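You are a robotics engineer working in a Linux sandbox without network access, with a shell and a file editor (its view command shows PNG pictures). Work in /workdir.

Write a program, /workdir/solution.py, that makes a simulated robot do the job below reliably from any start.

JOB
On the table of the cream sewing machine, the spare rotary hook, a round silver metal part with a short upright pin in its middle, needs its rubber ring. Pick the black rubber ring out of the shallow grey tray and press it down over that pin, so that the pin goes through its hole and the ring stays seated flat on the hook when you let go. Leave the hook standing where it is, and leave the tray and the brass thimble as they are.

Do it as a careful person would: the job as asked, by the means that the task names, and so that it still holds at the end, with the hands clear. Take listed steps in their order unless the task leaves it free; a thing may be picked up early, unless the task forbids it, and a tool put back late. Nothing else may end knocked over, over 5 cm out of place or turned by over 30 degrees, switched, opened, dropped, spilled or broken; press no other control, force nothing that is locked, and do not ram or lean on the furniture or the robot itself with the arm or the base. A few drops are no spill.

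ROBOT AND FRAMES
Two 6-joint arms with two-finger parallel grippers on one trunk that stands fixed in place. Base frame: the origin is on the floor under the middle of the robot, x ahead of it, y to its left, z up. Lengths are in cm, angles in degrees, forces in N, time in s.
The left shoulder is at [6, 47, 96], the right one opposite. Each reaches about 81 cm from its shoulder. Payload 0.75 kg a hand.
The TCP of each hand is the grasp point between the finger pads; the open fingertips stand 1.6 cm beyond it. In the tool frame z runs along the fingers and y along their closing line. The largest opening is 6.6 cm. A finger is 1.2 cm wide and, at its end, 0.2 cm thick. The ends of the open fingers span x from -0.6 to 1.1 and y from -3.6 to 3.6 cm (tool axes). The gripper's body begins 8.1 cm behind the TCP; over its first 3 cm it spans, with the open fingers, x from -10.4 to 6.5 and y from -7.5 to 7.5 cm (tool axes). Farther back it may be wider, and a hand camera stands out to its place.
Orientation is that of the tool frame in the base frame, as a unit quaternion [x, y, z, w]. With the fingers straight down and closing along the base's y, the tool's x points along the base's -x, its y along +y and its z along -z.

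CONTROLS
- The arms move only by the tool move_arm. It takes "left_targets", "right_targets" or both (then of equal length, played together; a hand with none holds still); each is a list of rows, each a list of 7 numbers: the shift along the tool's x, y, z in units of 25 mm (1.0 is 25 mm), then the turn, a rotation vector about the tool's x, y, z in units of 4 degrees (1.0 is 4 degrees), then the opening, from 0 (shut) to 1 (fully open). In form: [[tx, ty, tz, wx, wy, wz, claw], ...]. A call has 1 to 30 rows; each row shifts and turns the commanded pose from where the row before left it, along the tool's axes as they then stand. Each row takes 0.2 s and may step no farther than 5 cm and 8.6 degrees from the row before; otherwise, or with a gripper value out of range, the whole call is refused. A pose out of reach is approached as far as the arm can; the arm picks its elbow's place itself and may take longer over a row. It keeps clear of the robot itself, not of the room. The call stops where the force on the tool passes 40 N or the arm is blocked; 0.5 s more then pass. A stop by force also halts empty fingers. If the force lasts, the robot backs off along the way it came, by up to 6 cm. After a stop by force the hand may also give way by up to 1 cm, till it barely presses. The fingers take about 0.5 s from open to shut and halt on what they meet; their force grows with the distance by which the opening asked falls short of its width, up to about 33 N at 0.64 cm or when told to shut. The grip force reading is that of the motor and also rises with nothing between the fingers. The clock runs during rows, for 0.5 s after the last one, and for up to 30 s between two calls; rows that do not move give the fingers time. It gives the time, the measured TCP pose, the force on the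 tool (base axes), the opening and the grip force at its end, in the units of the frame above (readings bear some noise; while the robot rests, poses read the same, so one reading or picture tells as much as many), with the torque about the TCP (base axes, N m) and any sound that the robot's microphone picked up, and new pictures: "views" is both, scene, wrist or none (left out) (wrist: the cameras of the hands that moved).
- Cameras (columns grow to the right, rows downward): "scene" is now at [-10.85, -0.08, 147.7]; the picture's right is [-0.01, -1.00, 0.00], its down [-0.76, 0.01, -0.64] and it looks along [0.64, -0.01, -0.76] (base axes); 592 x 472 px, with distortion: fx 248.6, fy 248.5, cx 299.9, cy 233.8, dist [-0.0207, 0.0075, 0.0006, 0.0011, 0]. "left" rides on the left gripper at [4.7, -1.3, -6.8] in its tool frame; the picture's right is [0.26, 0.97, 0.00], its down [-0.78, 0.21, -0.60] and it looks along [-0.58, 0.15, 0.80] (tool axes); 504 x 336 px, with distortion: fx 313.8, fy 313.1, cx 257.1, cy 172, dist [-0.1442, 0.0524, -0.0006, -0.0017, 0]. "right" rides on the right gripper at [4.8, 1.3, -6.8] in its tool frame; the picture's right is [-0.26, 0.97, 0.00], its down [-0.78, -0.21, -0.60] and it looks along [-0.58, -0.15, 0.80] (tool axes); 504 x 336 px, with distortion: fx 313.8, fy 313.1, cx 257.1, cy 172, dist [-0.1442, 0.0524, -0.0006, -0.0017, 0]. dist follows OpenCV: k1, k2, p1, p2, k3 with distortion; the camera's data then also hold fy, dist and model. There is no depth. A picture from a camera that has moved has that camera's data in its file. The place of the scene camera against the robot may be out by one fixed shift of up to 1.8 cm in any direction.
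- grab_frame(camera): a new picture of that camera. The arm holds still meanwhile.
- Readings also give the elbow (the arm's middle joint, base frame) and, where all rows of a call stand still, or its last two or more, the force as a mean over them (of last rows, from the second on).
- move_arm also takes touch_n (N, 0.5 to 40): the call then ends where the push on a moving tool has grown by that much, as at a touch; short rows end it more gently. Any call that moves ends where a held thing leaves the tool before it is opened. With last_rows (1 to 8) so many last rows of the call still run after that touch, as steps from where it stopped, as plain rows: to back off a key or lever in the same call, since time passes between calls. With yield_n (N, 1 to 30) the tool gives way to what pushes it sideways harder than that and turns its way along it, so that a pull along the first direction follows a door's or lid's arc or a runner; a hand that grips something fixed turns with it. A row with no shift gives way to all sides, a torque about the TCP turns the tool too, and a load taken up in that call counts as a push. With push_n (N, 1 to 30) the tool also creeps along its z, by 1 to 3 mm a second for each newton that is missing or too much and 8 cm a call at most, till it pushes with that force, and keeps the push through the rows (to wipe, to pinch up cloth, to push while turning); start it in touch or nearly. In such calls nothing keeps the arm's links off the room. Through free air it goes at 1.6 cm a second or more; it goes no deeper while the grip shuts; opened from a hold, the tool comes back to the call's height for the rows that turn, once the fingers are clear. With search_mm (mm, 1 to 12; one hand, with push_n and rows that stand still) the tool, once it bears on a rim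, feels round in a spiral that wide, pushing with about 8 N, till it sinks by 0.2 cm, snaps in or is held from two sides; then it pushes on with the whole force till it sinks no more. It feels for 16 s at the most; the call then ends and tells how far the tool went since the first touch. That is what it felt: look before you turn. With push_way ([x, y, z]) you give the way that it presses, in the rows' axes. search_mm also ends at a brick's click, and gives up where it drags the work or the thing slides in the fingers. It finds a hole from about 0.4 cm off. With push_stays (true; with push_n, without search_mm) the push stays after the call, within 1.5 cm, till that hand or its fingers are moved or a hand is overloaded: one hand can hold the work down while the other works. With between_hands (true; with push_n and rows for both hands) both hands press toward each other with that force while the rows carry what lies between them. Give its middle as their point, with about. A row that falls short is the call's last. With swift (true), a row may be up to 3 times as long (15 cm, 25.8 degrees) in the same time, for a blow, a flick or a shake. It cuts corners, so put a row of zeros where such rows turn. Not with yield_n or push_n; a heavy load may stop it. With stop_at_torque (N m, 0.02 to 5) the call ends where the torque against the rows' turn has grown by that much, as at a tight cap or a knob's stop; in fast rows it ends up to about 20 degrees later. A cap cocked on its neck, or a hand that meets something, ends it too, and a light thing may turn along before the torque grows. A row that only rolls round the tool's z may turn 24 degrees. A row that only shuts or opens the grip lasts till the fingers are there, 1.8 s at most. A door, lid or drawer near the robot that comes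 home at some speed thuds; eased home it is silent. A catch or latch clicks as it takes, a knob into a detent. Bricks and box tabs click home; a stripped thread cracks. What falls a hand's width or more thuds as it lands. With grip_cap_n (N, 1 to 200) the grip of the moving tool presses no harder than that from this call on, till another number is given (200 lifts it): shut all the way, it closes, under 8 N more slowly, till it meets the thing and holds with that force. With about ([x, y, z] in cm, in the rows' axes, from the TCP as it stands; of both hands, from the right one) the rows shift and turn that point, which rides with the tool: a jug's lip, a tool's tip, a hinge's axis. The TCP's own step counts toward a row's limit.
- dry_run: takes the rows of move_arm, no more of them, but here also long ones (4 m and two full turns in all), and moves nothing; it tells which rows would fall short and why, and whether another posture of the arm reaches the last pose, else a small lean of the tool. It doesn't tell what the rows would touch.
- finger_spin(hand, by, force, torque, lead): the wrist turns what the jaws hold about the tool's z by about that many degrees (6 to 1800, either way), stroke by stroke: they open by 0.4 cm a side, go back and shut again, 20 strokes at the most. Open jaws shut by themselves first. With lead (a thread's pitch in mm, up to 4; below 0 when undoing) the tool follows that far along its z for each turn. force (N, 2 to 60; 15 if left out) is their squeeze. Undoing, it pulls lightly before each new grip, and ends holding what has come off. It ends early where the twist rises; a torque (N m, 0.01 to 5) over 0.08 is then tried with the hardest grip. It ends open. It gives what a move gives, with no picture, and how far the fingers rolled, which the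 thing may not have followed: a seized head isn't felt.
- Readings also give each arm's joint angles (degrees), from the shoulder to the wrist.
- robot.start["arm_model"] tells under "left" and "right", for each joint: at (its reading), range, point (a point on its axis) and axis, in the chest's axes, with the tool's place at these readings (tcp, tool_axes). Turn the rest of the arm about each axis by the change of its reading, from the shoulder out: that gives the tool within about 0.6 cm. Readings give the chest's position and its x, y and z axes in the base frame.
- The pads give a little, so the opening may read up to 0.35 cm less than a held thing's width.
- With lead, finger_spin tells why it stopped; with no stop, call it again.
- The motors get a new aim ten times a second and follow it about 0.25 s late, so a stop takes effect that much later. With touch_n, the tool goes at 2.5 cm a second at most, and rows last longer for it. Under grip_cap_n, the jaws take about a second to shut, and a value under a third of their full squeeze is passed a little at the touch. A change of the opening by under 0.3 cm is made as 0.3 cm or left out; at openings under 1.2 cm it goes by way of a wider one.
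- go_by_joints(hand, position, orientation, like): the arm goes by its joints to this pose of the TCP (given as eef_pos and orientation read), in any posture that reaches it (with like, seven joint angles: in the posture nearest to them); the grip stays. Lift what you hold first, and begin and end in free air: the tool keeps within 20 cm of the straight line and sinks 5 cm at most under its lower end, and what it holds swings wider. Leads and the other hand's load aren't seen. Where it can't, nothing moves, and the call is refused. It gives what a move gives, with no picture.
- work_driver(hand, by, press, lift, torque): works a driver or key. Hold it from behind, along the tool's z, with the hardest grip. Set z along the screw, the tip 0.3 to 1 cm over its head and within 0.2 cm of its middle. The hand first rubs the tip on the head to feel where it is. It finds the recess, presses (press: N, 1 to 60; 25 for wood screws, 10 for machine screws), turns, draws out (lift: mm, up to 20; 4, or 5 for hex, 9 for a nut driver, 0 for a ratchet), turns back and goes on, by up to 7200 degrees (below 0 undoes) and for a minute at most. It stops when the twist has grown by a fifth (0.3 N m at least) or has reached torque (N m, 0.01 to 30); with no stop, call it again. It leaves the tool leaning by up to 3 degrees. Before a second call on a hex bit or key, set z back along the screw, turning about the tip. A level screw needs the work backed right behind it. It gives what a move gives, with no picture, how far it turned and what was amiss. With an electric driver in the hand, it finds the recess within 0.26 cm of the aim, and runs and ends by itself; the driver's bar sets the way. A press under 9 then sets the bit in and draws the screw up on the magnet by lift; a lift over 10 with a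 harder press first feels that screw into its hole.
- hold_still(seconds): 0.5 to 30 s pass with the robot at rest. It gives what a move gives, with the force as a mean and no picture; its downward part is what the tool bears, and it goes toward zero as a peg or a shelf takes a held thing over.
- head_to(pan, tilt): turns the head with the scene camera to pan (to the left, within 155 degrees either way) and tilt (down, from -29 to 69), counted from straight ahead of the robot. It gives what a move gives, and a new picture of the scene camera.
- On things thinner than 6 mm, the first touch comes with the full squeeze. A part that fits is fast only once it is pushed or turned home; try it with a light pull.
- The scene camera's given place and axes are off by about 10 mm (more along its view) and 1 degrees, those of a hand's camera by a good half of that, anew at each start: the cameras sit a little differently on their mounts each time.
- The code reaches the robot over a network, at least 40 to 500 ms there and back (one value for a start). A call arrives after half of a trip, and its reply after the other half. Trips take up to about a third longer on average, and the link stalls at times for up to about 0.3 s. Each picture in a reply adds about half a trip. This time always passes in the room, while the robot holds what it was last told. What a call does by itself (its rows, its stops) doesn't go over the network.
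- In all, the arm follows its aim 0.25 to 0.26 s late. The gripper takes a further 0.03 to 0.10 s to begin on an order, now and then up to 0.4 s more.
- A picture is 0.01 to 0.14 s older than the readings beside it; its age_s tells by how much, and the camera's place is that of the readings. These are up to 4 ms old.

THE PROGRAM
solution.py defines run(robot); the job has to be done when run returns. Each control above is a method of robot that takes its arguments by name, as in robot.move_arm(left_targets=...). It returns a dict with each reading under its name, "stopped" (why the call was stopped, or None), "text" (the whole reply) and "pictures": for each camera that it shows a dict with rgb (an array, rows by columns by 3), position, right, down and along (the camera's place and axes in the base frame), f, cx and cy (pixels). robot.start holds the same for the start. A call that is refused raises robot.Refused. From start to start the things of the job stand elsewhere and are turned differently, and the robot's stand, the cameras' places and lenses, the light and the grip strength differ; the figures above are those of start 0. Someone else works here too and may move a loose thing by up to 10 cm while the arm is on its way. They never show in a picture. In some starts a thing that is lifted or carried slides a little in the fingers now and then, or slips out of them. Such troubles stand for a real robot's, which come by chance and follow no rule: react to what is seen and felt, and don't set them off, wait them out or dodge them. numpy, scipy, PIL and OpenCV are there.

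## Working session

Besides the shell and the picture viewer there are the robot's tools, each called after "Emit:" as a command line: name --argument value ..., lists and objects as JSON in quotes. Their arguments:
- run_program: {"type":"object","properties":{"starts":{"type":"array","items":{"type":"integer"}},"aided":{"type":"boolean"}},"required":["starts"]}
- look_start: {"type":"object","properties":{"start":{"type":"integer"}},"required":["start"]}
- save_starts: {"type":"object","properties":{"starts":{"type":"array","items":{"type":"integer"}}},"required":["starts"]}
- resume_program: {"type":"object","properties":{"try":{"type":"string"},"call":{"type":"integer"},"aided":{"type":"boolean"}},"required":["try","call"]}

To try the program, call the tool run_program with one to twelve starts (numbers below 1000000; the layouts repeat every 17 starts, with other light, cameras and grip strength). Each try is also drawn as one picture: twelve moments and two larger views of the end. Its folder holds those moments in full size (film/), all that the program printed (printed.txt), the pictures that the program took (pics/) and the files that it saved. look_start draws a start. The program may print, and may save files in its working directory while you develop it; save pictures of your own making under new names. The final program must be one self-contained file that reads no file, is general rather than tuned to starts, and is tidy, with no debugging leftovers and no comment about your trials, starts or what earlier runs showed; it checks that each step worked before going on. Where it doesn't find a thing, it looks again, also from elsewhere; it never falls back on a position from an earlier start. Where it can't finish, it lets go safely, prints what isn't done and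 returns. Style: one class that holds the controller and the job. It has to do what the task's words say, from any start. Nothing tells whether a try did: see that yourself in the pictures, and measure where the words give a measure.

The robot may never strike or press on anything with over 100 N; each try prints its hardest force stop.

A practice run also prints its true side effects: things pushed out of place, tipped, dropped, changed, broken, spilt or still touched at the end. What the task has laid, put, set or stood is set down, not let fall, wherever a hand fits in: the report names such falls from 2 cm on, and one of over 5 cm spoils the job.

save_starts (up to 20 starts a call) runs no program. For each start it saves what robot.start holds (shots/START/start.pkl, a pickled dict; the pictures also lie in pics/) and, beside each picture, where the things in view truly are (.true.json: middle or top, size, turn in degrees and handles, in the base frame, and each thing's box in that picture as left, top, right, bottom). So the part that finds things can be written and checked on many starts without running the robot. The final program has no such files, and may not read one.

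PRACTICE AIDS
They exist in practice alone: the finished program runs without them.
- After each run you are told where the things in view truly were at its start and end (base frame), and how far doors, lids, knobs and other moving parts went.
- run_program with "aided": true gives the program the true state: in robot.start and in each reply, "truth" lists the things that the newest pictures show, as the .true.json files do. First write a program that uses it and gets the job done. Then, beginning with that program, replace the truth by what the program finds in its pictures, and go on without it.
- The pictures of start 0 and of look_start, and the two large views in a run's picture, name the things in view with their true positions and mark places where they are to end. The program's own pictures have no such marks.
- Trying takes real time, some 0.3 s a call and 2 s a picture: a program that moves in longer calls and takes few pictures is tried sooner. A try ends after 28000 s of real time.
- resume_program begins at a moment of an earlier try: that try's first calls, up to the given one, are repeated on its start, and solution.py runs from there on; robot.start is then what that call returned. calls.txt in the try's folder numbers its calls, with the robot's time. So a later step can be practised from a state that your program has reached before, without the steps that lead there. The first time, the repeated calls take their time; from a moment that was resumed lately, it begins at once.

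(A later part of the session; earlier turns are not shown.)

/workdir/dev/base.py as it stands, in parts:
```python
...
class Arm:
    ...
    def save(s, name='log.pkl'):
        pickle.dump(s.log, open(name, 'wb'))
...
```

Emit:
run_program --starts '[0]' --aided true

```text
start 0: the program ran to its end; ended at 15 s after 9 calls; force stops 0; side effects: none; picture: runs/002_start0/film.png
truly, at the start (base frame, cm): new winder tyre middle [49.0, -7.7, 73.7], turned -90.0 degrees; new rotary hook middle [30.6, -14.9, 74.4], turned -157.0 degrees; new thimble middle [42.0, -23.7, 74.0], turned -90.0 degrees; coverstitch machine foot lifter middle [64.9, -1.3, 92.2], turned to 70.0 degrees (shut 0.0, open 70.0); label tray middle [49.0, -7.7, 73.5], turned 0.0 degrees; coverstitch machine needle bar middle [67.0, -10.0, 88.6], slid to 0.0 (shut 0.0, open 2.4); coverstitch machine presser foot middle [67.0, -8.5, 86.3], slid to 1.2 (shut 0.0, open 1.2); coverstitch machine feed dog middle [67.0, -9.9, 81.6], slid to 0.0 (shut -0.6, open 0.6); coverstitch machine first tension knob middle [76.0, -14.1, 100.5], turned to 90.0 degrees (shut 0.0, open 180.0)
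truly, at the end (base frame, cm): new winder tyre middle [49.0, -7.7, 73.7], turned -90.0 degrees; new rotary hook middle [30.6, -14.9, 74.4], turned -157.0 degrees; label tray middle [49.0, -7.7, 73.5], turned 0.0 degrees; new thimble middle [42.0, -23.7, 74.0], turned -90.0 degrees; coverstitch machine feed dog middle [67.0, -9.9, 81.6], slid to 0.0 (shut -0.6, open 0.6); coverstitch machine presser foot middle [67.0, -8.5, 86.3], slid to 1.2 (shut 0.0, open 1.2); coverstitch machine needle bar middle [67.0, -10.0, 88.6], slid to 0.0 (shut 0.0, open 2.4); coverstitch machine foot lifter middle [64.9, -1.3, 92.2], turned to 70.0 degrees (shut 0.0, open 70.0); coverstitch machine looper cover middle [79.0, -17.2, 77.2], turned to 0.0 degrees (shut 0.0, open 85.0); coverstitch machine first tension knob middle [76.0, -14.1, 100.5], turned to 90.0 degrees (shut 0.0, open 180.0)
truly, parts that move: coverstitch machine foot lifter turns from 0 (shut) to 70 (open) degrees: 70 at the start, 70 to 70 on the way, 70 at the end; coverstitch machine needle bar slides from 0 (shut) to 24 (open) mm: 0 at the start, 0 to 0 on the way, 0 at the end; coverstitch machine presser foot slides from 0 (shut) to 12 (open) mm: 12 at the start, 12 to 12 on the way, 12 at the end; coverstitch machine feed dog slides from -6 (shut) to 6 (open) mm: 0 at the start, 0 to 0 on the way, 0 at the end; coverstitch machine first tension knob turns from 0 (shut) to 180 (open) degrees: 90 at the start, 90 to 90 on the way, 90 at the end; coverstitch machine looper cover turns from 0 (shut) to 85 (open) degrees: 0 at the start, 0 to 0 on the way, 0 at the end
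machine presser foot', 'centre': [67.0, -8.5, 86.3], 'moves': 'slides', 'axis': [0.0, 0.0, 1.0], 'now': 1.2, 'shut_open': [0.0, 1.2]}, {'name': 'coverstitch machine feed dog', 'centre': [67.0, -9.9, 81.6], 'moves': 'slides', 'axis': [0.0, 1.0, 0.0], 'now': 0.0, 'shut_open': [-0.6, 0.6]}, {'name': 'coverstitch machine first tension knob', 'centre': [76.0, -14.1, 100.5], 'handles': [[76.0, -14.8, 100.5]], 'moves': 'turns', 'axis': [0.0, 1.0, 0.0], 'pivot': [76.0, -13.0, 100.5], 'now': 90.0, 'shut_open': [0.0, 180.0]}]
h88 t 2.6 cmd [ 24.6 -14.9  88. ] meas-cmd [ 0.04 -0.5   0.16] rot [-0.57 -0.23  0.11] F [-5.8, -12.2, 1.0] w 6.6 0.1 stop None
time_s: 2.6
left_eef_pos: [35.36, 3.55, 102.37]
left_orientation: [0.0, 1.0, 0.008, -0.003]
left_contact_force: [-9.4, 15.1, -7.8]
left_wrist_torque: [-0.34, -0.13, -0.07]
left_gripper_width: 6.6
left_gripper_force: 0.1
left_joint angles: [56.1, 39.0, 0.0, 38.0, -0.2, 103.9, 56.0]
left_elbow: [19.11, 27.5, 115.61]
right_eef_pos: [24.64, -15.4, 88.16]
right_orientation: [-0.001, 1.0, -0.005, 0.002]
right_contact_force: [-5.8, -12.2, 1.0]
right_wrist_torque: [-0.31, 0.28, -0.04]
right_gripper_width: 6.6
right_gripper_force: 0.1
right_joint angles: [59.7, 11.0, 0.0, 111.6, -0.5, 57.8, 59.9]
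right_elbow: [11.78, -37.0, 124.3]
right joints allow a turn about the tool's z of: [110.0, -230.0]
chest position: [-0.0, 0.01, 96.01]
chest axes: [[1.0, 0.0, 0.0], [0.0, 1.0, 0.0], [0.0, 0.0, 1.0]]
head pan, tilt: [-0.4, 49.9]
still t 3.7 cmd [ 24.6 -14.9  88. ] meas-cmd [ 0.01 -0.43  0.08] rot [-0.57 -0.34  0.11] F [-5.9, -11.1, 1.8] w 6.6 0.1 stop None
still t 4.7 cmd [ 24.6 -14.9  88. ] meas-cmd [ 0.01 -0.43  0.08] rot [-0.57 -0.34  0.11] F [-6.1, -12.0, 1.8] w 6.6 0.0 stop None
h82 t 6.0 cmd [ 27.6 -14.9  82. ] meas-cmd [-0.12 -0.26  0.23] rot [-0.57 -0.23  0.11] F [-6.4, -10.7, 3.8] w 6.6 0.2 stop None
h79 t 7.5 cmd [ 29.6 -14.9  79.5] meas-cmd [-0.07 -0.28  0.26] rot [-0.57 -0.23  0.11] F [-7.7, -9.5, 4.0] w 6.6 0.0 stop None
h79 t 9.1 cmd [ 29.6 -14.9  79.5] meas-cmd [ 0.09 -0.23  0.16] rot [-0.46 -0.46  0.23] F [-5.4, -7.1, 4.6] w 2.6 0.0 stop None
h79 t 10.6 cmd [ 29.6 -14.9  80. ] meas-cmd [ 0.01 -0.26 -0.33] rot [-0.57 -0.34  0.23] F [-3.8, -3.5, -2.4] w 0.0 26.2 stop None
r83 t 12.7 cmd [43.  -7.7 83. ] meas-cmd [-0.05 -0.09  0.14] rot [-0.34 -0.46 -0.11] F [-14.6, -15.6, 1.3] w 6.6 0.1 stop None
r78 t 14.1 cmd [47.  -7.7 78. ] meas-cmd [-0.01 -0.11  0.13] rot [-0.34 -0.34 -0.11] F [-19.0, -17.8, 1.8] w 6.6 0.0 stop None
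```

```bash
cd /workdir && ls -R runs/002_start0 | head -70; cat runs/002_start0/calls.txt | cut -c1-200; cat > dev/mont.py <<'E'
import sys
from PIL import Image, ImageDraw
out=sys.argv[1]; cols=int(sys.argv[2]); sc=float(sys.argv[3]); fs=sys.argv[4:]
ims=[Image.open(f).convert('RGB') for f in fs]
w=int(max(i.width for i in ims)*sc); h=int(max(i.height for i in ims)*sc)
W=Image.new('RGB',(w*cols,h*((len(ims)+cols-1)//cols)))
for k,i in enumerate(ims):
    i=i.resize((int(i.width*sc),int(i.height*sc)),Image.BICUBIC)
    ImageDraw.Draw(i).text((3,3),'/'.join(x for x in fs[k].split('/')[-3:] if x!='pics'),fill=(255,0,0))
    W.paste(i,(w*(k%cols),h*(k//cols)))
W.save(out)
E
python3 dev/mont.py /tmp/a.png 3 1.3 runs/002_start0/pics/*right.png
```

```text
runs/002_start0:
calls.txt
film
film.png
log.pkl
pics
printed.txt
solution.py

runs/002_start0/film:
00_0s.png
01_0s.png
02_6s.png
03_6s.png
04_6s.png
05_13s.png
06_13s.png
07_14s.png
08_14s.png
09_14s.png
10_15s.png
11_15s.png

runs/002_start0/pics:
000_left.json
000_left.png
000_right.json
000_right.png
000_scene.json
000_scene.png
001_right.json
001_right.png
004_right.json
004_right.png
004_scene.json
004_scene.png
005_right.json
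005_right.png
006_right.json
006_right.png
007_right.json
007_right.png
008_right.json
008_right.png
010_right.json
010_right.png
010_scene.json
010_scene.png
1 2.6 s move_arm
2 3.7 s move_arm
3 4.7 s move_arm
4 6.0 s move_arm
5 7.5 s move_arm
6 9.1 s move_arm
7 10.6 s move_arm
8 12.7 s move_arm
9 14.1 s move_arm
```

View /tmp/a.png

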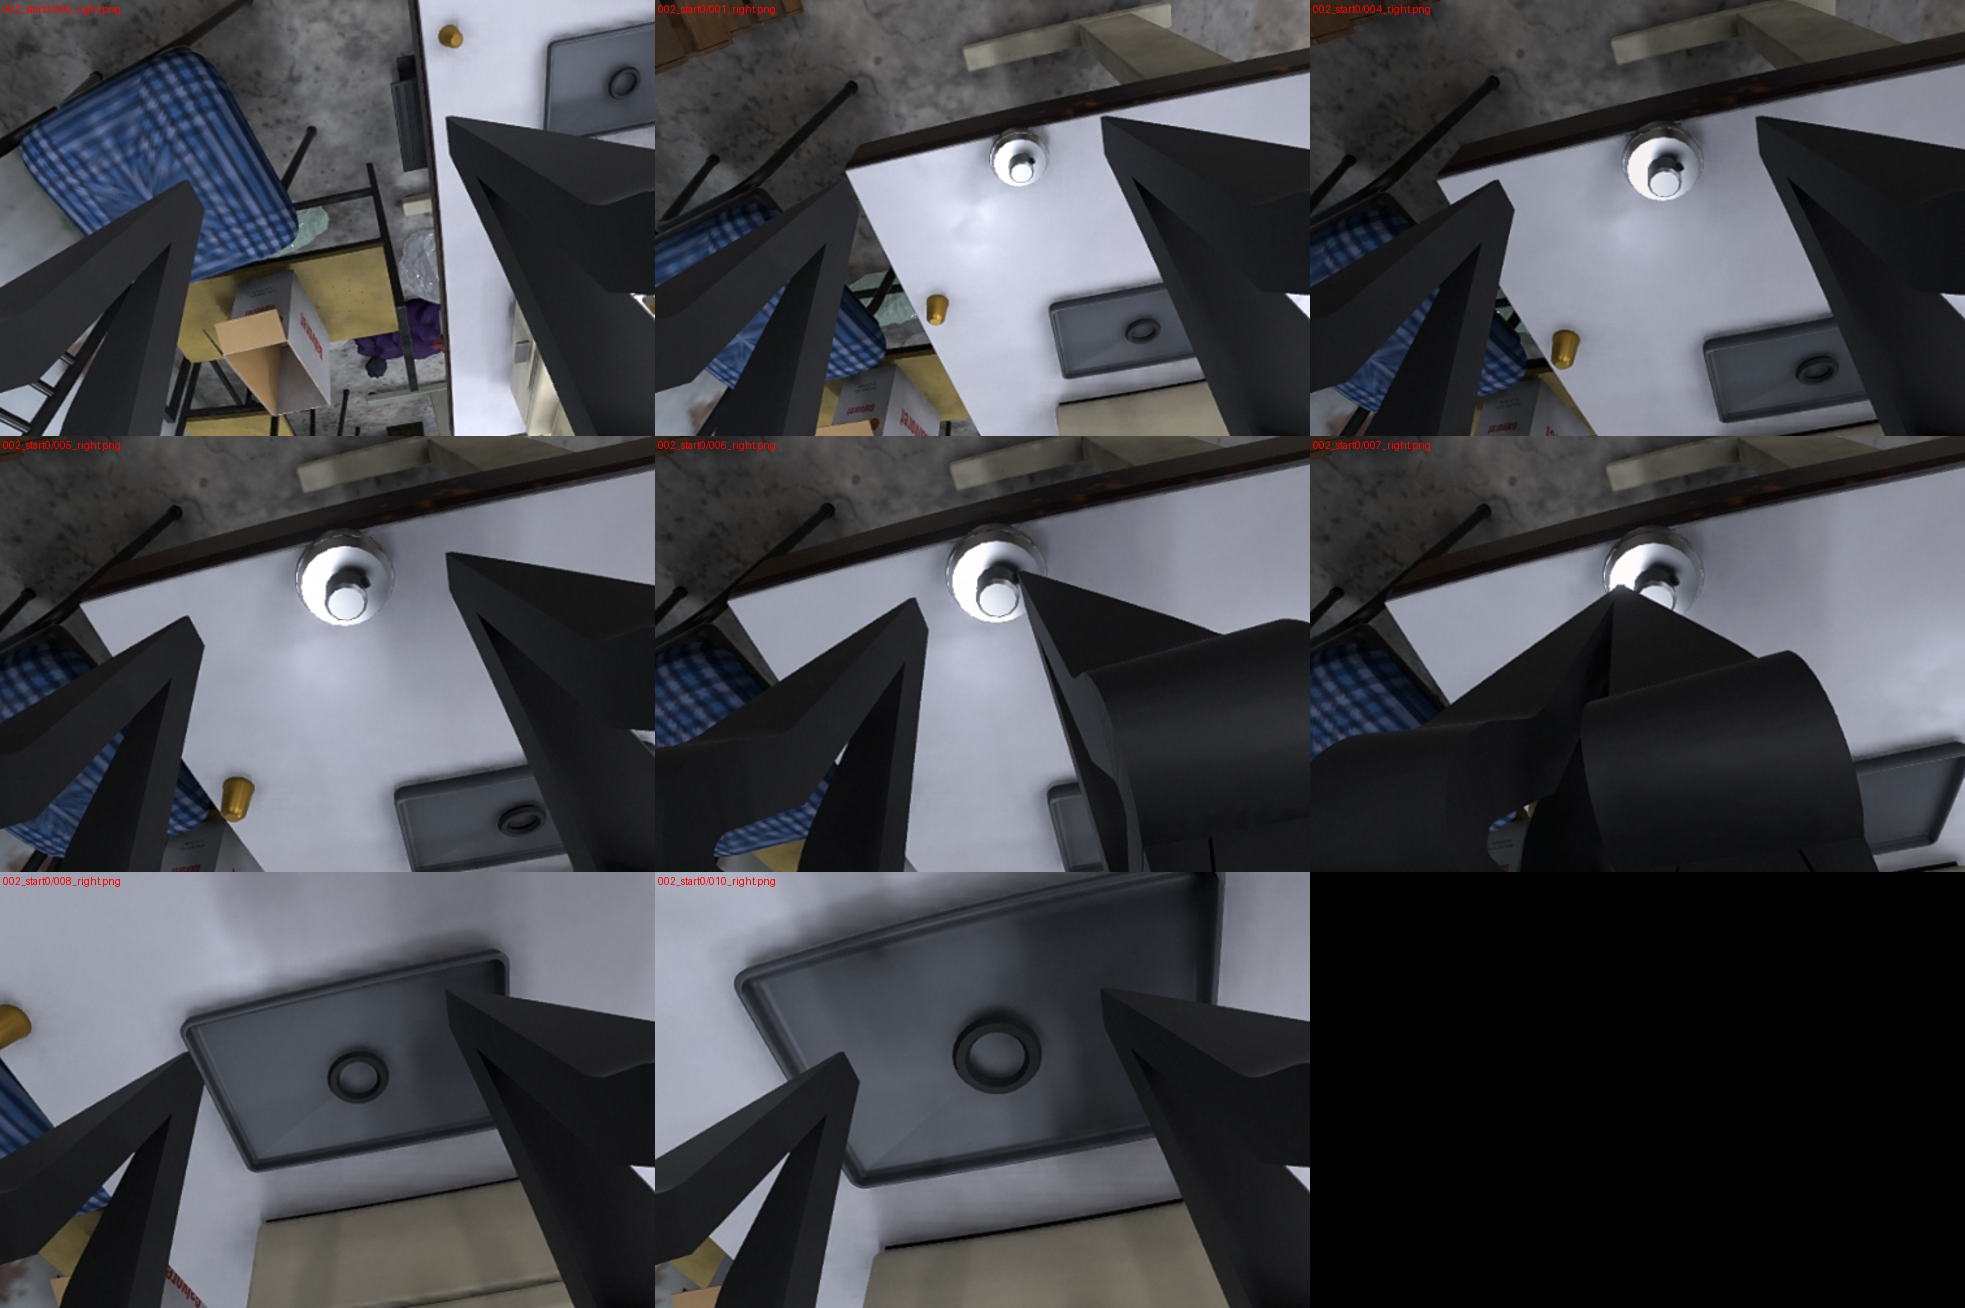

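View /workdir/runs/002_start0/film.png

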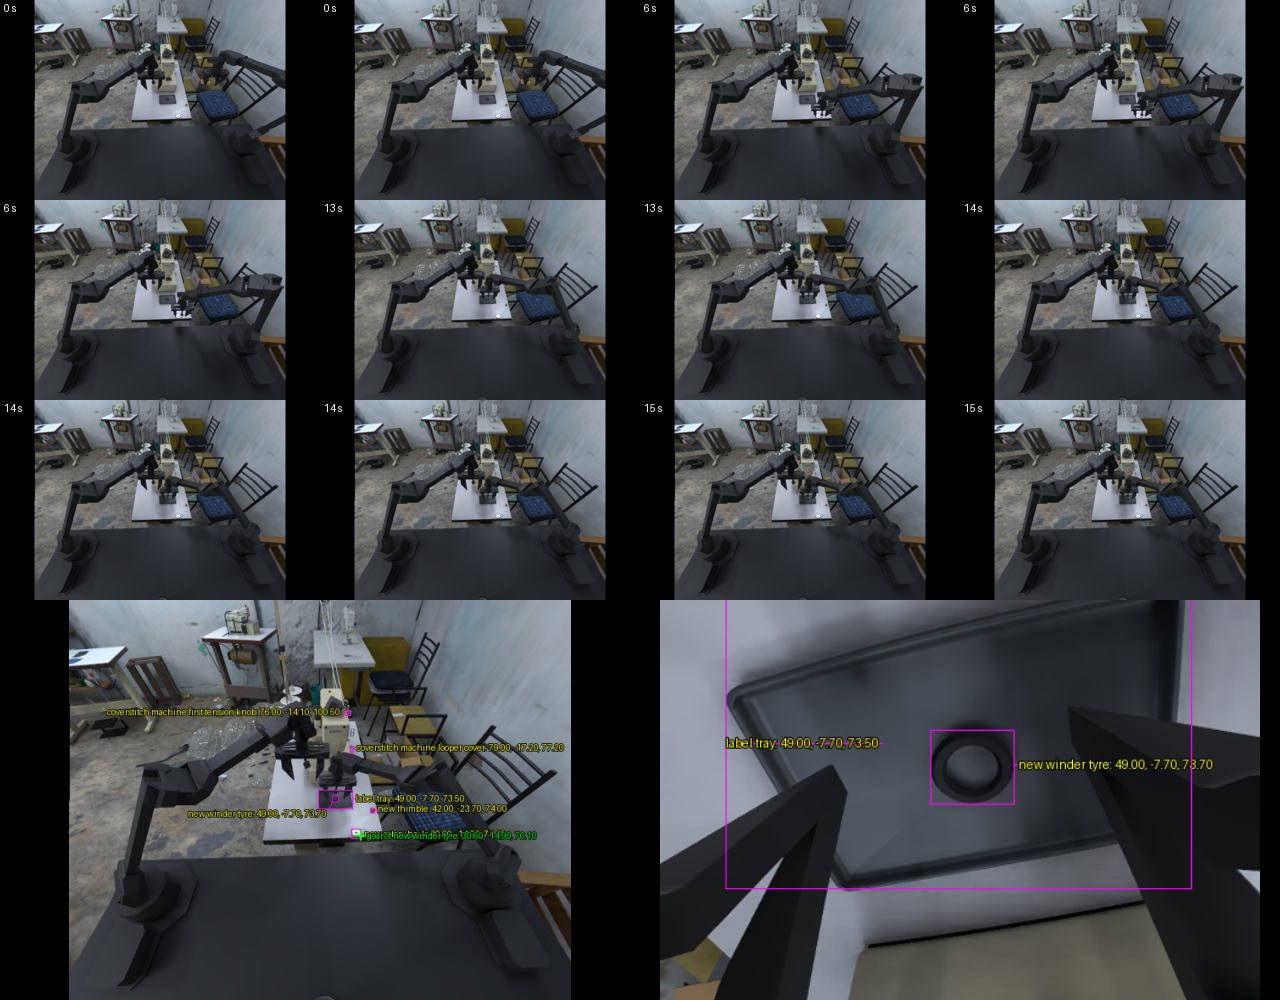

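```bash
cd /workdir && python3 -c "
from PIL import Image
import numpy as np
d='runs/002_start0/pics/'
W=Image.new('RGB',(1800,1200))
def c(f,x,y,r,g=1):
    i=Image.open(d+f).crop((x-r,y-r,x+r,y+r)).resize((600,600),Image.BICUBIC)
    return Image.fromarray(np.clip(np.array(i)*float(g),0,255).astype('uint8'))
W.paste(c('005_right.png',265,110,50),(0,0))
W.paste(c('004_right.png',272,123,40),(600,0))
W.paste(c('001_right.png',280,120,30),(1200,0))
W.paste(c('010_right.png',263,140,50,2.5),(0,600))
W.paste(c('008_right.png',275,157,40,2.5),(600,600))
W.paste(c('005_right.png',401,295,30,2.5),(1200,600))
W.save('/tmp/a.png')
"
```

```text
(no output)
```

View /tmp/a.png

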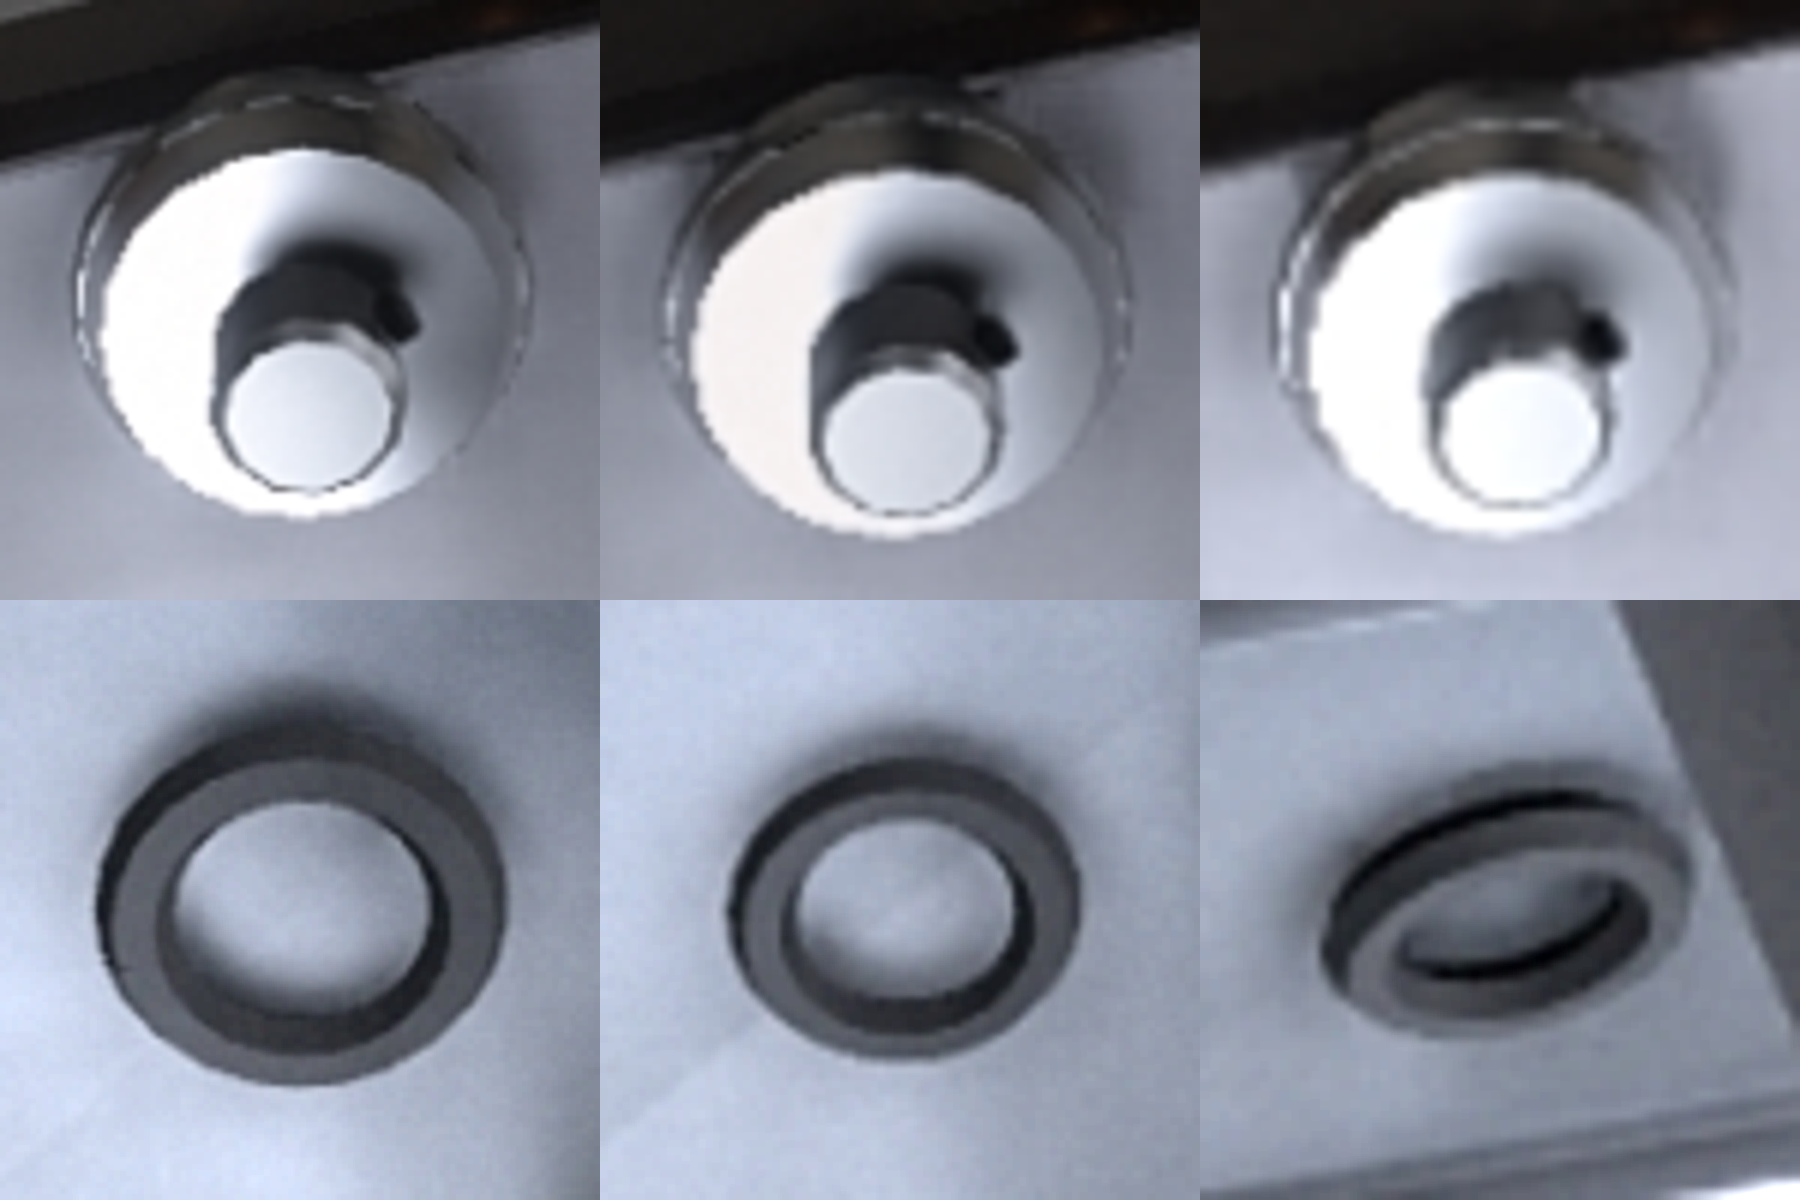

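```bash
cd /workdir && python3 dev/mont.py /tmp/a.png 4 0.95 shots/{1,2,3,5,7,10,13,14}/pics/000_right.png shots/{1,2,3,5,7,10,13,14}/pics/000_left.png; python3 -c "
import pickle,numpy as np
from scipy.spatial.transform import Rotation as Rot
np.set_printoptions(precision=3,suppress=True,linewidth=200)
for s in range(6):
    d=pickle.load(open(f'shots/{s}/start.pkl','rb'))
    for h in ('left','right'):
        p=d['pictures'][h]; R=Rot.from_quat(d[h+'_orientation']).as_matrix()
        print(s,h,R.T@(p['position']-d[h+'_eef_pos']),R.T@p['right'],R.T@p['along'],p['f'],p['fy'],p['cx'],p['cy'],p['dist'],p['rgb'].shape)
"
```

```text
0 left [ 4.86  -1.167 -6.668] [0.257 0.966 0.   ] [-0.575  0.152  0.804] 313.8 313.1 257.1 172.0 [-0.144  0.052 -0.001 -0.002  0.   ] (336, 504, 3)
0 right [ 4.672  1.232 -6.778] [-0.256  0.967 -0.001] [-0.576 -0.152  0.803] 313.8 313.1 257.1 172.0 [-0.144  0.052 -0.001 -0.002  0.   ] (336, 504, 3)
1 left [ 4.838 -1.146 -6.685] [0.257 0.966 0.   ] [-0.577  0.153  0.802] 313.8 313.1 257.1 172.0 [-0.144  0.052 -0.001 -0.002  0.   ] (336, 504, 3)
1 right [ 4.684  1.269 -6.768] [-0.255  0.967 -0.   ] [-0.579 -0.153  0.801] 313.8 313.1 257.1 172.0 [-0.144  0.052 -0.001 -0.002  0.   ] (336, 504, 3)
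2 left [ 4.868 -1.173 -6.697] [0.256 0.967 0.001] [-0.577  0.153  0.802] 313.8 313.1 257.1 172.0 [-0.144  0.052 -0.001 -0.002  0.   ] (336, 504, 3)
2 right [ 4.662  1.254 -6.801] [-0.257  0.966  0.   ] [-0.576 -0.153  0.803] 313.8 313.1 257.1 172.0 [-0.144  0.052 -0.001 -0.002  0.   ] (336, 504, 3)
3 left [ 4.841 -1.169 -6.66 ] [0.257 0.966 0.001] [-0.578  0.153  0.801] 313.8 313.1 257.1 172.0 [-0.144  0.052 -0.001 -0.002  0.   ] (336, 504, 3)
3 right [ 4.651  1.218 -6.807] [-0.256  0.967  0.   ] [-0.577 -0.153  0.802] 313.8 313.1 257.1 172.0 [-0.144  0.052 -0.001 -0.002  0.   ] (336, 504, 3)
4 left [ 4.858 -1.179 -6.689] [0.255 0.967 0.002] [-0.577  0.151  0.802] 313.8 313.1 257.1 172.0 [-0.144  0.052 -0.001 -0.002  0.   ] (336, 504, 3)
4 right [ 4.692  1.268 -6.758] [-0.258  0.966  0.002] [-0.578 -0.156  0.801] 313.8 313.1 257.1 172.0 [-0.144  0.052 -0.001 -0.002  0.   ] (336, 504, 3)
5 left [ 4.85  -1.156 -6.682] [0.256 0.967 0.001] [-0.577  0.152  0.803] 313.8 313.1 257.1 172.0 [-0.144  0.052 -0.001 -0.002  0.   ] (336, 504, 3)
5 right [ 4.654  1.268 -6.789] [-0.255  0.967  0.001] [-0.576 -0.153  0.803] 313.8 313.1 257.1 172.0 [-0.144  0.052 -0.001 -0.002  0.   ] (336, 504, 3)
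```

View /tmp/a.png

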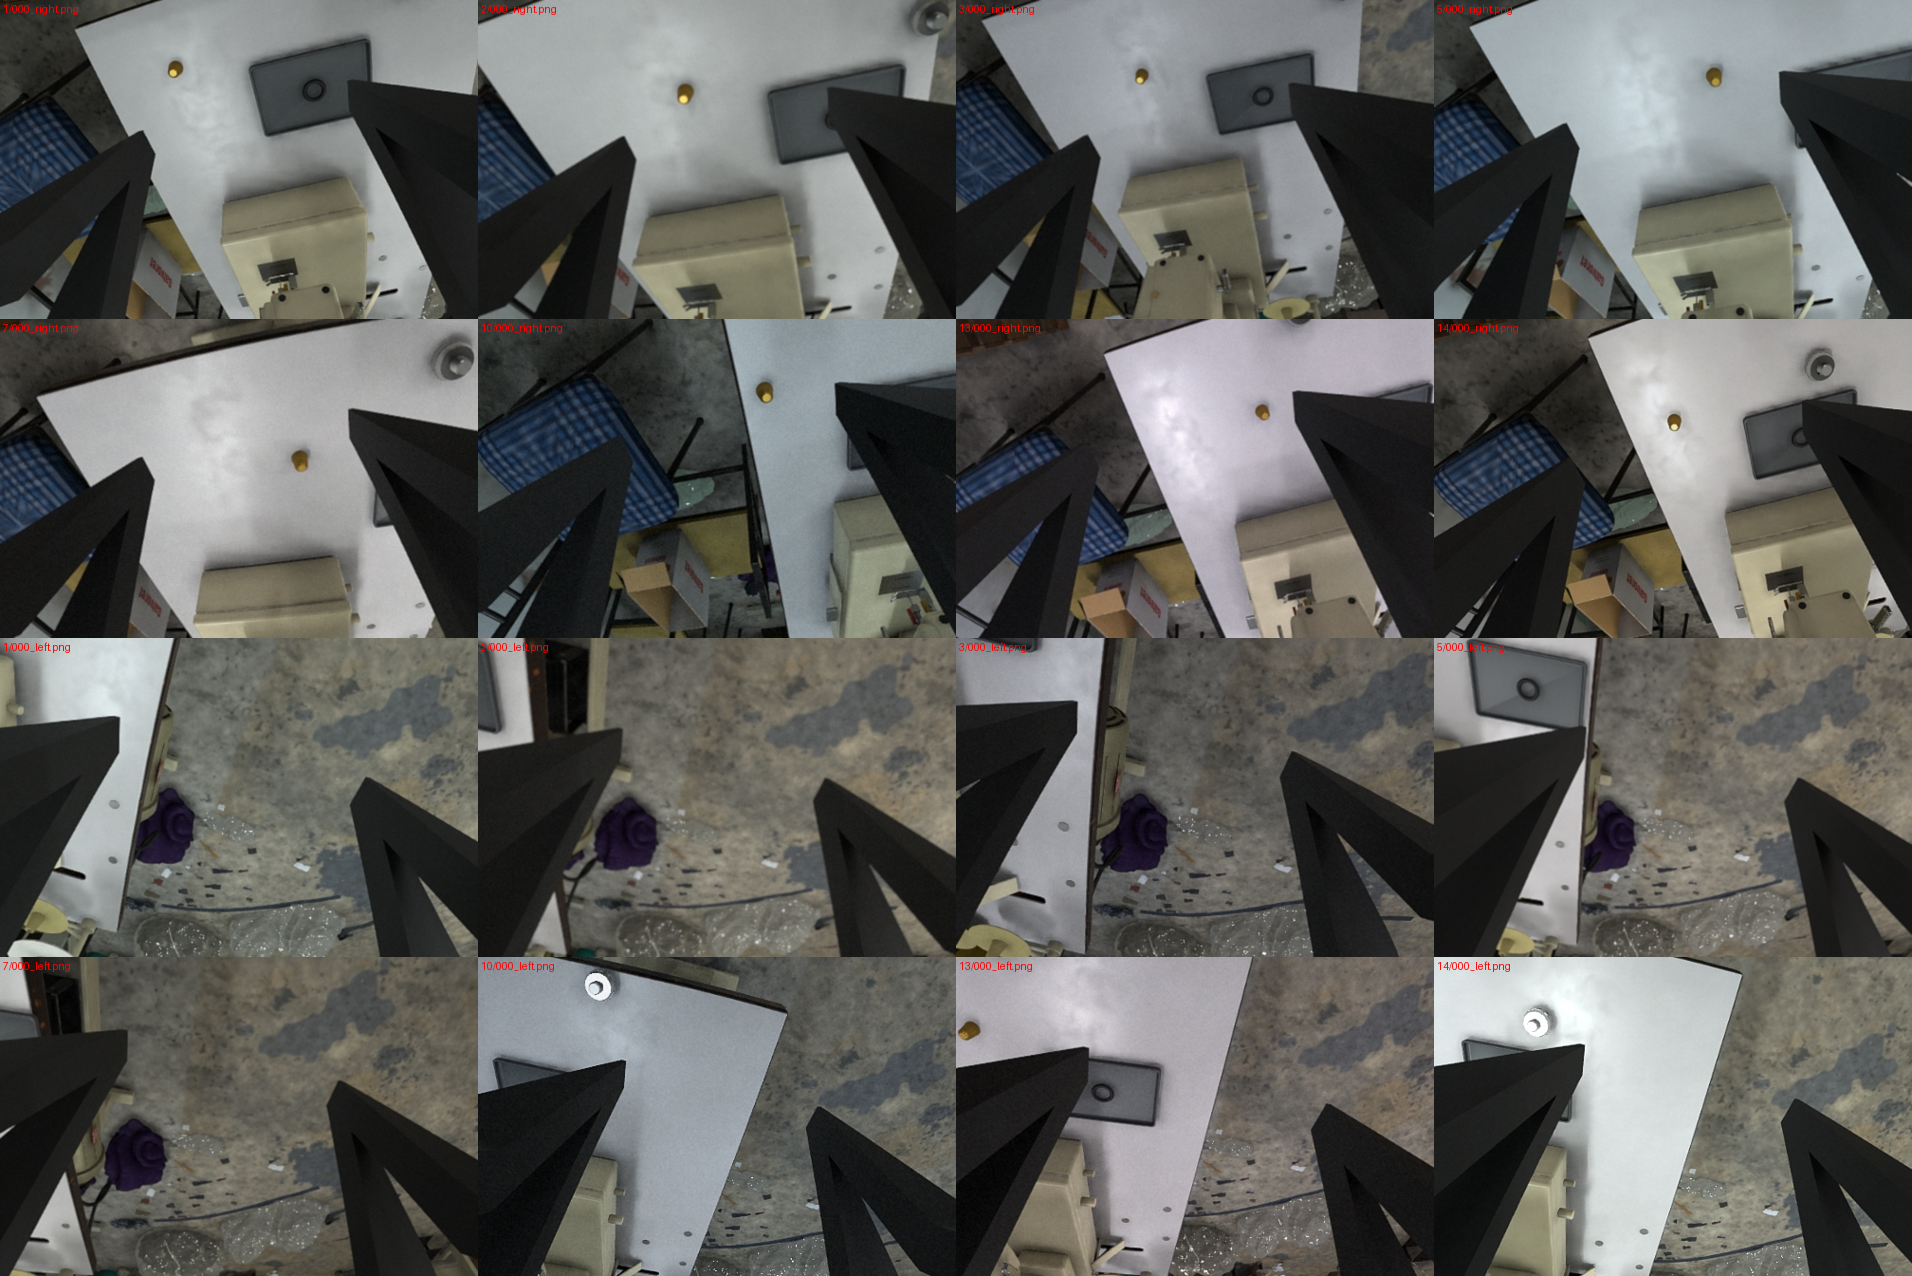

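```bash
cd /workdir && python3 -c "
import pickle
L=pickle.load(open('runs/002_start0/log.pkl','rb'))
for tag,p,R,r in L[:5]:
    print(tag,list(r['pictures']),[(t['name'],t.get('box')) for t in r['truth']])
print(L[0][3]['truth'][0], L[0][3].keys())
"; cat shots/14/pics/000_right.true.json | cut -c1-900
```

```text
h88 ['right'] [('new winder tyre', None), ('new rotary hook', None), ('new thimble', None), ('label tray', None), ('coverstitch machine foot lifter', None), ('coverstitch machine needle bar', None), ('coverstitch machine presser foot', None), ('coverstitch machine feed dog', None), ('coverstitch machine first tension knob', None)]
still [] [('new winder tyre', None), ('new rotary hook', None), ('new thimble', None), ('label tray', None), ('coverstitch machine foot lifter', None), ('coverstitch machine needle bar', None), ('coverstitch machine presser foot', None), ('coverstitch machine feed dog', None), ('coverstitch machine first tension knob', None)]
still [] [('new winder tyre', None), ('new rotary hook', None), ('new thimble', None), ('label tray', None), ('coverstitch machine foot lifter', None), ('coverstitch machine needle bar', None), ('coverstitch machine presser foot', None), ('coverstitch machine feed dog', None), ('coverstitch machine first tension knob', None)]
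h82 ['scene', 'right'] [('new winder tyre', None), ('new rotary hook', None), ('new thimble', None), ('label tray', None), ('coverstitch machine foot lifter', None), ('coverstitch machine needle bar', None), ('coverstitch machine presser foot', None), ('coverstitch machine feed dog', None), ('coverstitch machine first tension knob', None)]
h79 ['right'] [('new winder tyre', None), ('new rotary hook', None), ('new thimble', None), ('label tray', None), ('coverstitch machine foot lifter', None), ('coverstitch machine needle bar', None), ('coverstitch machine presser foot', None), ('coverstitch machine feed dog', None), ('coverstitch machine first tension knob', None)]
{'name': 'new winder tyre', 'centre': [49.0, -7.7, 73.7], 'size': [3.5, 3.5, 0.8], 'yaw': -90.0, 'tilt': 0, 'foot_top_z': [73.3, 74.1]} dict_keys(['stopped', 'text', 'time_s', 'left_eef_pos', 'left_orientation', 'left_contact_force', 'left_wrist_torque', 'left_gripper_width', 'left_gripper_force', 'left_joint angles', 'left_elbow', 'right_eef_pos', 'right_orientation', 'right_contact_force', 'right_wrist_torque', 'right_gripper_width', 'right_gripper_force', 'right_joint angles', 'right_elbow', "right joints allow a turn about the tool's z of", 'chest position', 'chest axes', 'head pan, tilt', 'truth', 'pictures'])
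{"time_s": 0.0, "things": [{"name": "new winder tyre", "centre": [49.0, -3.5, 73.7], "size": [3.5, 3.5, 0.8], "yaw": -90.0, "tilt": 0, "foot_top_z": [73.3, 74.1], "box": [377, 114, 395, 136]}, {"name": "new rotary hook", "centre": [39.9, -0.7, 74.4], "size": [3.4, 3.4, 2.8], "yaw": 24.0, "tilt": 0, "foot_top_z": [73.0, 75.8], "box": [389, 33, 423, 67]}, {"name": "new thimble", "centre": [42.0, -19.5, 74.0], "size": [1.8, 1.8, 2.1], "yaw": -90.0, "tilt": 0, "foot_top_z": [73.0, 75.1], "box": [246, 100, 261, 118]}, {"name": "label tray", "centre": [49.0, -3.5, 73.5], "size": [10.0, 15.0, 1.0], "yaw": 0.0, "tilt": 0, "foot_top_z": [73.0, 74.0], "box": [324, 69, 448, 169]}, {"name": "coverstitch machine foot lifter", "centre": [64.9, -1.3, 92.2], "handles": [[62.1, -1.0, 92.7]], "moves": "turns", "axis": [0.0, 1.0, 0.0], "pivot": [67.0, -1.6, 91.9], "now": 70.0, "shut_open": [0.0, 70.0], "bo
```

```bash
cd /workdir && cat > dev/geo.py <<'E'
import numpy as np, cv2, pickle, json
from scipy.spatial.transform import Rotation as Rot
from scipy.optimize import least_squares
np.set_printoptions(precision=2,suppress=True,linewidth=200)
def camR(p): return np.array([p['right'],p['down'],p['along']]).T
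def projc(p,C):
    x=C[...,0]/C[...,2]; y=C[...,1]/C[...,2]; k1,k2,p1,p2,k3=p['dist']; r=x*x+y*y
    g=1+k1*r+k2*r*r+k3*r**3
    return np.stack([p['f']*(x*g+2*p1*x*y+p2*(r+2*x*x))+p['cx'],p['fy']*(y*g+p1*(r+2*y*y)+2*p2*x*y)+p['cy']],-1)
def proj(p,P,R=None,t=None):
    R=camR(p) if R is None else R; t=p['position'] if t is None else t
    return projc(p,(np.asarray(P)-t)@R)
def rayc(p,uv):
    K=np.array([[p['f'],0,p['cx']],[0,p['fy'],p['cy']],[0,0,1]])
    n=cv2.undistortPoints(np.array(uv,float).reshape(-1,1,2),K,np.array(p['dist'])).reshape(-1,2)
    return np.c_[n,np.ones(len(n))]
E
cat > dev/t1.py <<'E'
from geo import *
import itertools
for s in range(17):
    d=pickle.load(open(f'../shots/{s}/start.pkl','rb'))
    for h in ('left','right','scene'):
        p=d['pictures'][h]; H,W=p['rgb'].shape[:2]
        th=[t for t in json.load(open(f'../shots/{s}/pics/000_{h}.true.json'))['things'] if 'size' in t and 'box' in t]
        if len(th)<4: continue
        def res(x):
            R=Rot.from_rotvec(x[:3],degrees=True).as_matrix()@camR(p); t=p['position']+x[3:]; o=[]
            for q in th:
                c=np.array(list(itertools.product((-.5,.5),repeat=3)))*q['size']
                c=Rot.from_euler('z',q['yaw'],degrees=True).apply(c)+q['centre']
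                uv=proj(p,c,R,t); b=np.r_[uv.min(0),uv.max(0)]; B=np.array(q['box'])
                ok=(B>0)&(B<np.array([W,H,W,H])-1)
                o+=list((b-B)[ok])
            return np.r_[o,x[3:]/3,x[:3]/10]
        r=least_squares(res,np.zeros(6))
        if h!='scene':
            dR=Rot.from_rotvec(r.x[:3],degrees=True); tcp=np.array(d[h+'_eef_pos'])
            print(s,h,r.x,'rms',np.sqrt((r.fun**2).mean()).round(2),'tcp shift',p['position']+r.x[3:]+dR.apply(tcp-p['position'])-tcp)
        elif s<4: print(s,h,r.x,res(np.zeros(6))[:16])
E
cd dev; python3 t1.py
```

```text
0 scene [-0.68  2.21 -1.2   0.25  0.47  3.14] [3.77 3.56 6.54 5.04 2.98 2.2  7.11 7.26 5.2  4.19 7.11 5.62 4.92 4.34 5.7  4.51]
1 scene [ 0.49  1.73 -1.71  1.6  -0.61  3.59] [ 3.2  -3.1   7.7   1.58  3.53 -5.73  4.85 -0.58  5.27 -2.13  6.9   1.46  3.79 -1.74  5.53  1.14]
2 right [ 1.77  0.53  1.03  0.2  -0.85  0.83] rms 6.27 tcp shift [ 0.16 -0.55  0.75]
2 scene [ 1.59  0.67 -0.03  0.5  -0.82  2.34] [-5.11 -5.43 -0.85 -1.18 -2.39 -6.12 -2.14 -2.29 -3.81 -4.15 -1.44 -2.71 -3.62 -3.19 -2.66 -2.1 ]
3 right [ 5.72  4.45  2.34  4.08 -3.54  1.74] rms 4.91 tcp shift [ 3.57 -2.66  1.31]
3 scene [ 1.2   1.21  0.31  0.52 -1.17  4.83] [-5.   -5.25 -2.01 -0.77 -9.65 -8.57 -1.18  0.22 -2.86 -4.47 -1.33 -2.41 -4.59 -4.67 -2.23 -3.46]
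4 right [ 17.15  -2.01   7.23   0.42 -13.93  -4.16] rms 8.55 tcp shift [  0.66 -11.3   -4.  ]
6 left [ 4.06  6.75 -2.9   5.04 -4.27  4.73] rms 2.65 tcp shift [ 4.3  -4.01  4.31]
6 right [ 4.62  1.79 -0.41 -0.13 -2.09  0.5 ] rms 6.26 tcp shift [-0.35 -1.57  0.27]
9 right [ 6.96  1.62  0.4  -1.12 -5.08 -0.48] rms 3.88 tcp shift [-1.31 -4.2  -0.71]
11 right [-7.15  1.64 -1.41  0.61  5.13  4.38] rms 4.51 tcp shift [0.37 4.18 4.47]
14 right [ 0.97  7.61 -2.37  3.97 -0.12  2.64] rms 4.06 tcp shift [ 2.97 -0.17  2.07]
```

```bash
cd /workdir/dev && cat > t2.py <<'E'
from geo import *
from PIL import Image
L=pickle.load(open('../runs/002_start0/log.pkl','rb'))
ims=[]
for tag,p_,R_,r in L:
    if 'right' not in r['pictures']: continue
    p=r['pictures']['right']; R=Rot.from_quat(r['right_orientation']).as_matrix(); t=np.array(r['right_eef_pos']); w=r['right_gripper_width']/2
    print(tag,proj(p,np.array([[.4,-w,1.6],[-.4,-w,1.6],[.4,w,1.6],[-.4,w,1.6]])@R.T+t).ravel())
    im=cv2.resize(np.clip((p['rgb']/255.)**.6*255,0,255).astype('uint8'),None,fx=2,fy=2,interpolation=cv2.INTER_CUBIC)
    def draw(P,c):
        cv2.polylines(im,[np.int32((proj(p,P)*2+.5)*8)],True,c,1,cv2.LINE_AA,3)
    a=np.linspace(0,6.283,40)
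    circ=lambda x,y,z,r:np.c_[x+r*np.cos(a),y+r*np.sin(a),z+0*a]
    draw(np.array([[.4,-w,1.6],[-.4,-w,1.6],[-.4,w,1.6],[.4,w,1.6]])@R.T+t,(255,0,0))
    if tag[0]=='h': draw(circ(30.6,-14.9,75.8,.55),(0,255,0)); draw(circ(30.6,-14.9,74.8,1.5),(0,255,0))
    draw(circ(49,-7.7,73.9,1.4),(0,255,0))
    draw(np.array([[44,-15.2,74],[44,-7.7,74],[44,-.2,74],[54,-.2,74],[54,-7.7,74],[54,-15.2,74]]),(0,255,0))
    ims.append(im)
Image.fromarray(np.vstack([np.hstack([ims[0],ims[2]]),np.hstack([ims[3],ims[6]])])).save('/tmp/a.png')
E
python3 t2.py
```

```text
h88 [154.04 148.58 164.45 168.11 363.38  99.52 365.25 123.24]
h82 [153.57 147.83 163.99 167.44 363.28  98.79 365.15 122.59]
h79 [153.63 148.86 164.03 168.4  362.88  99.93 364.75 123.63]
h79 [213.02 133.75 221.32 154.7  296.33 114.18 301.18 136.83]
h79 [253.41 124.47 260.12 146.42 253.41 124.47 260.12 146.42]
r83 [153.11 148.64 163.53 168.13 362.05  99.82 363.94 123.48]
r78 [154.48 149.16 164.84 168.68 364.11 100.68 365.88 124.36]
```

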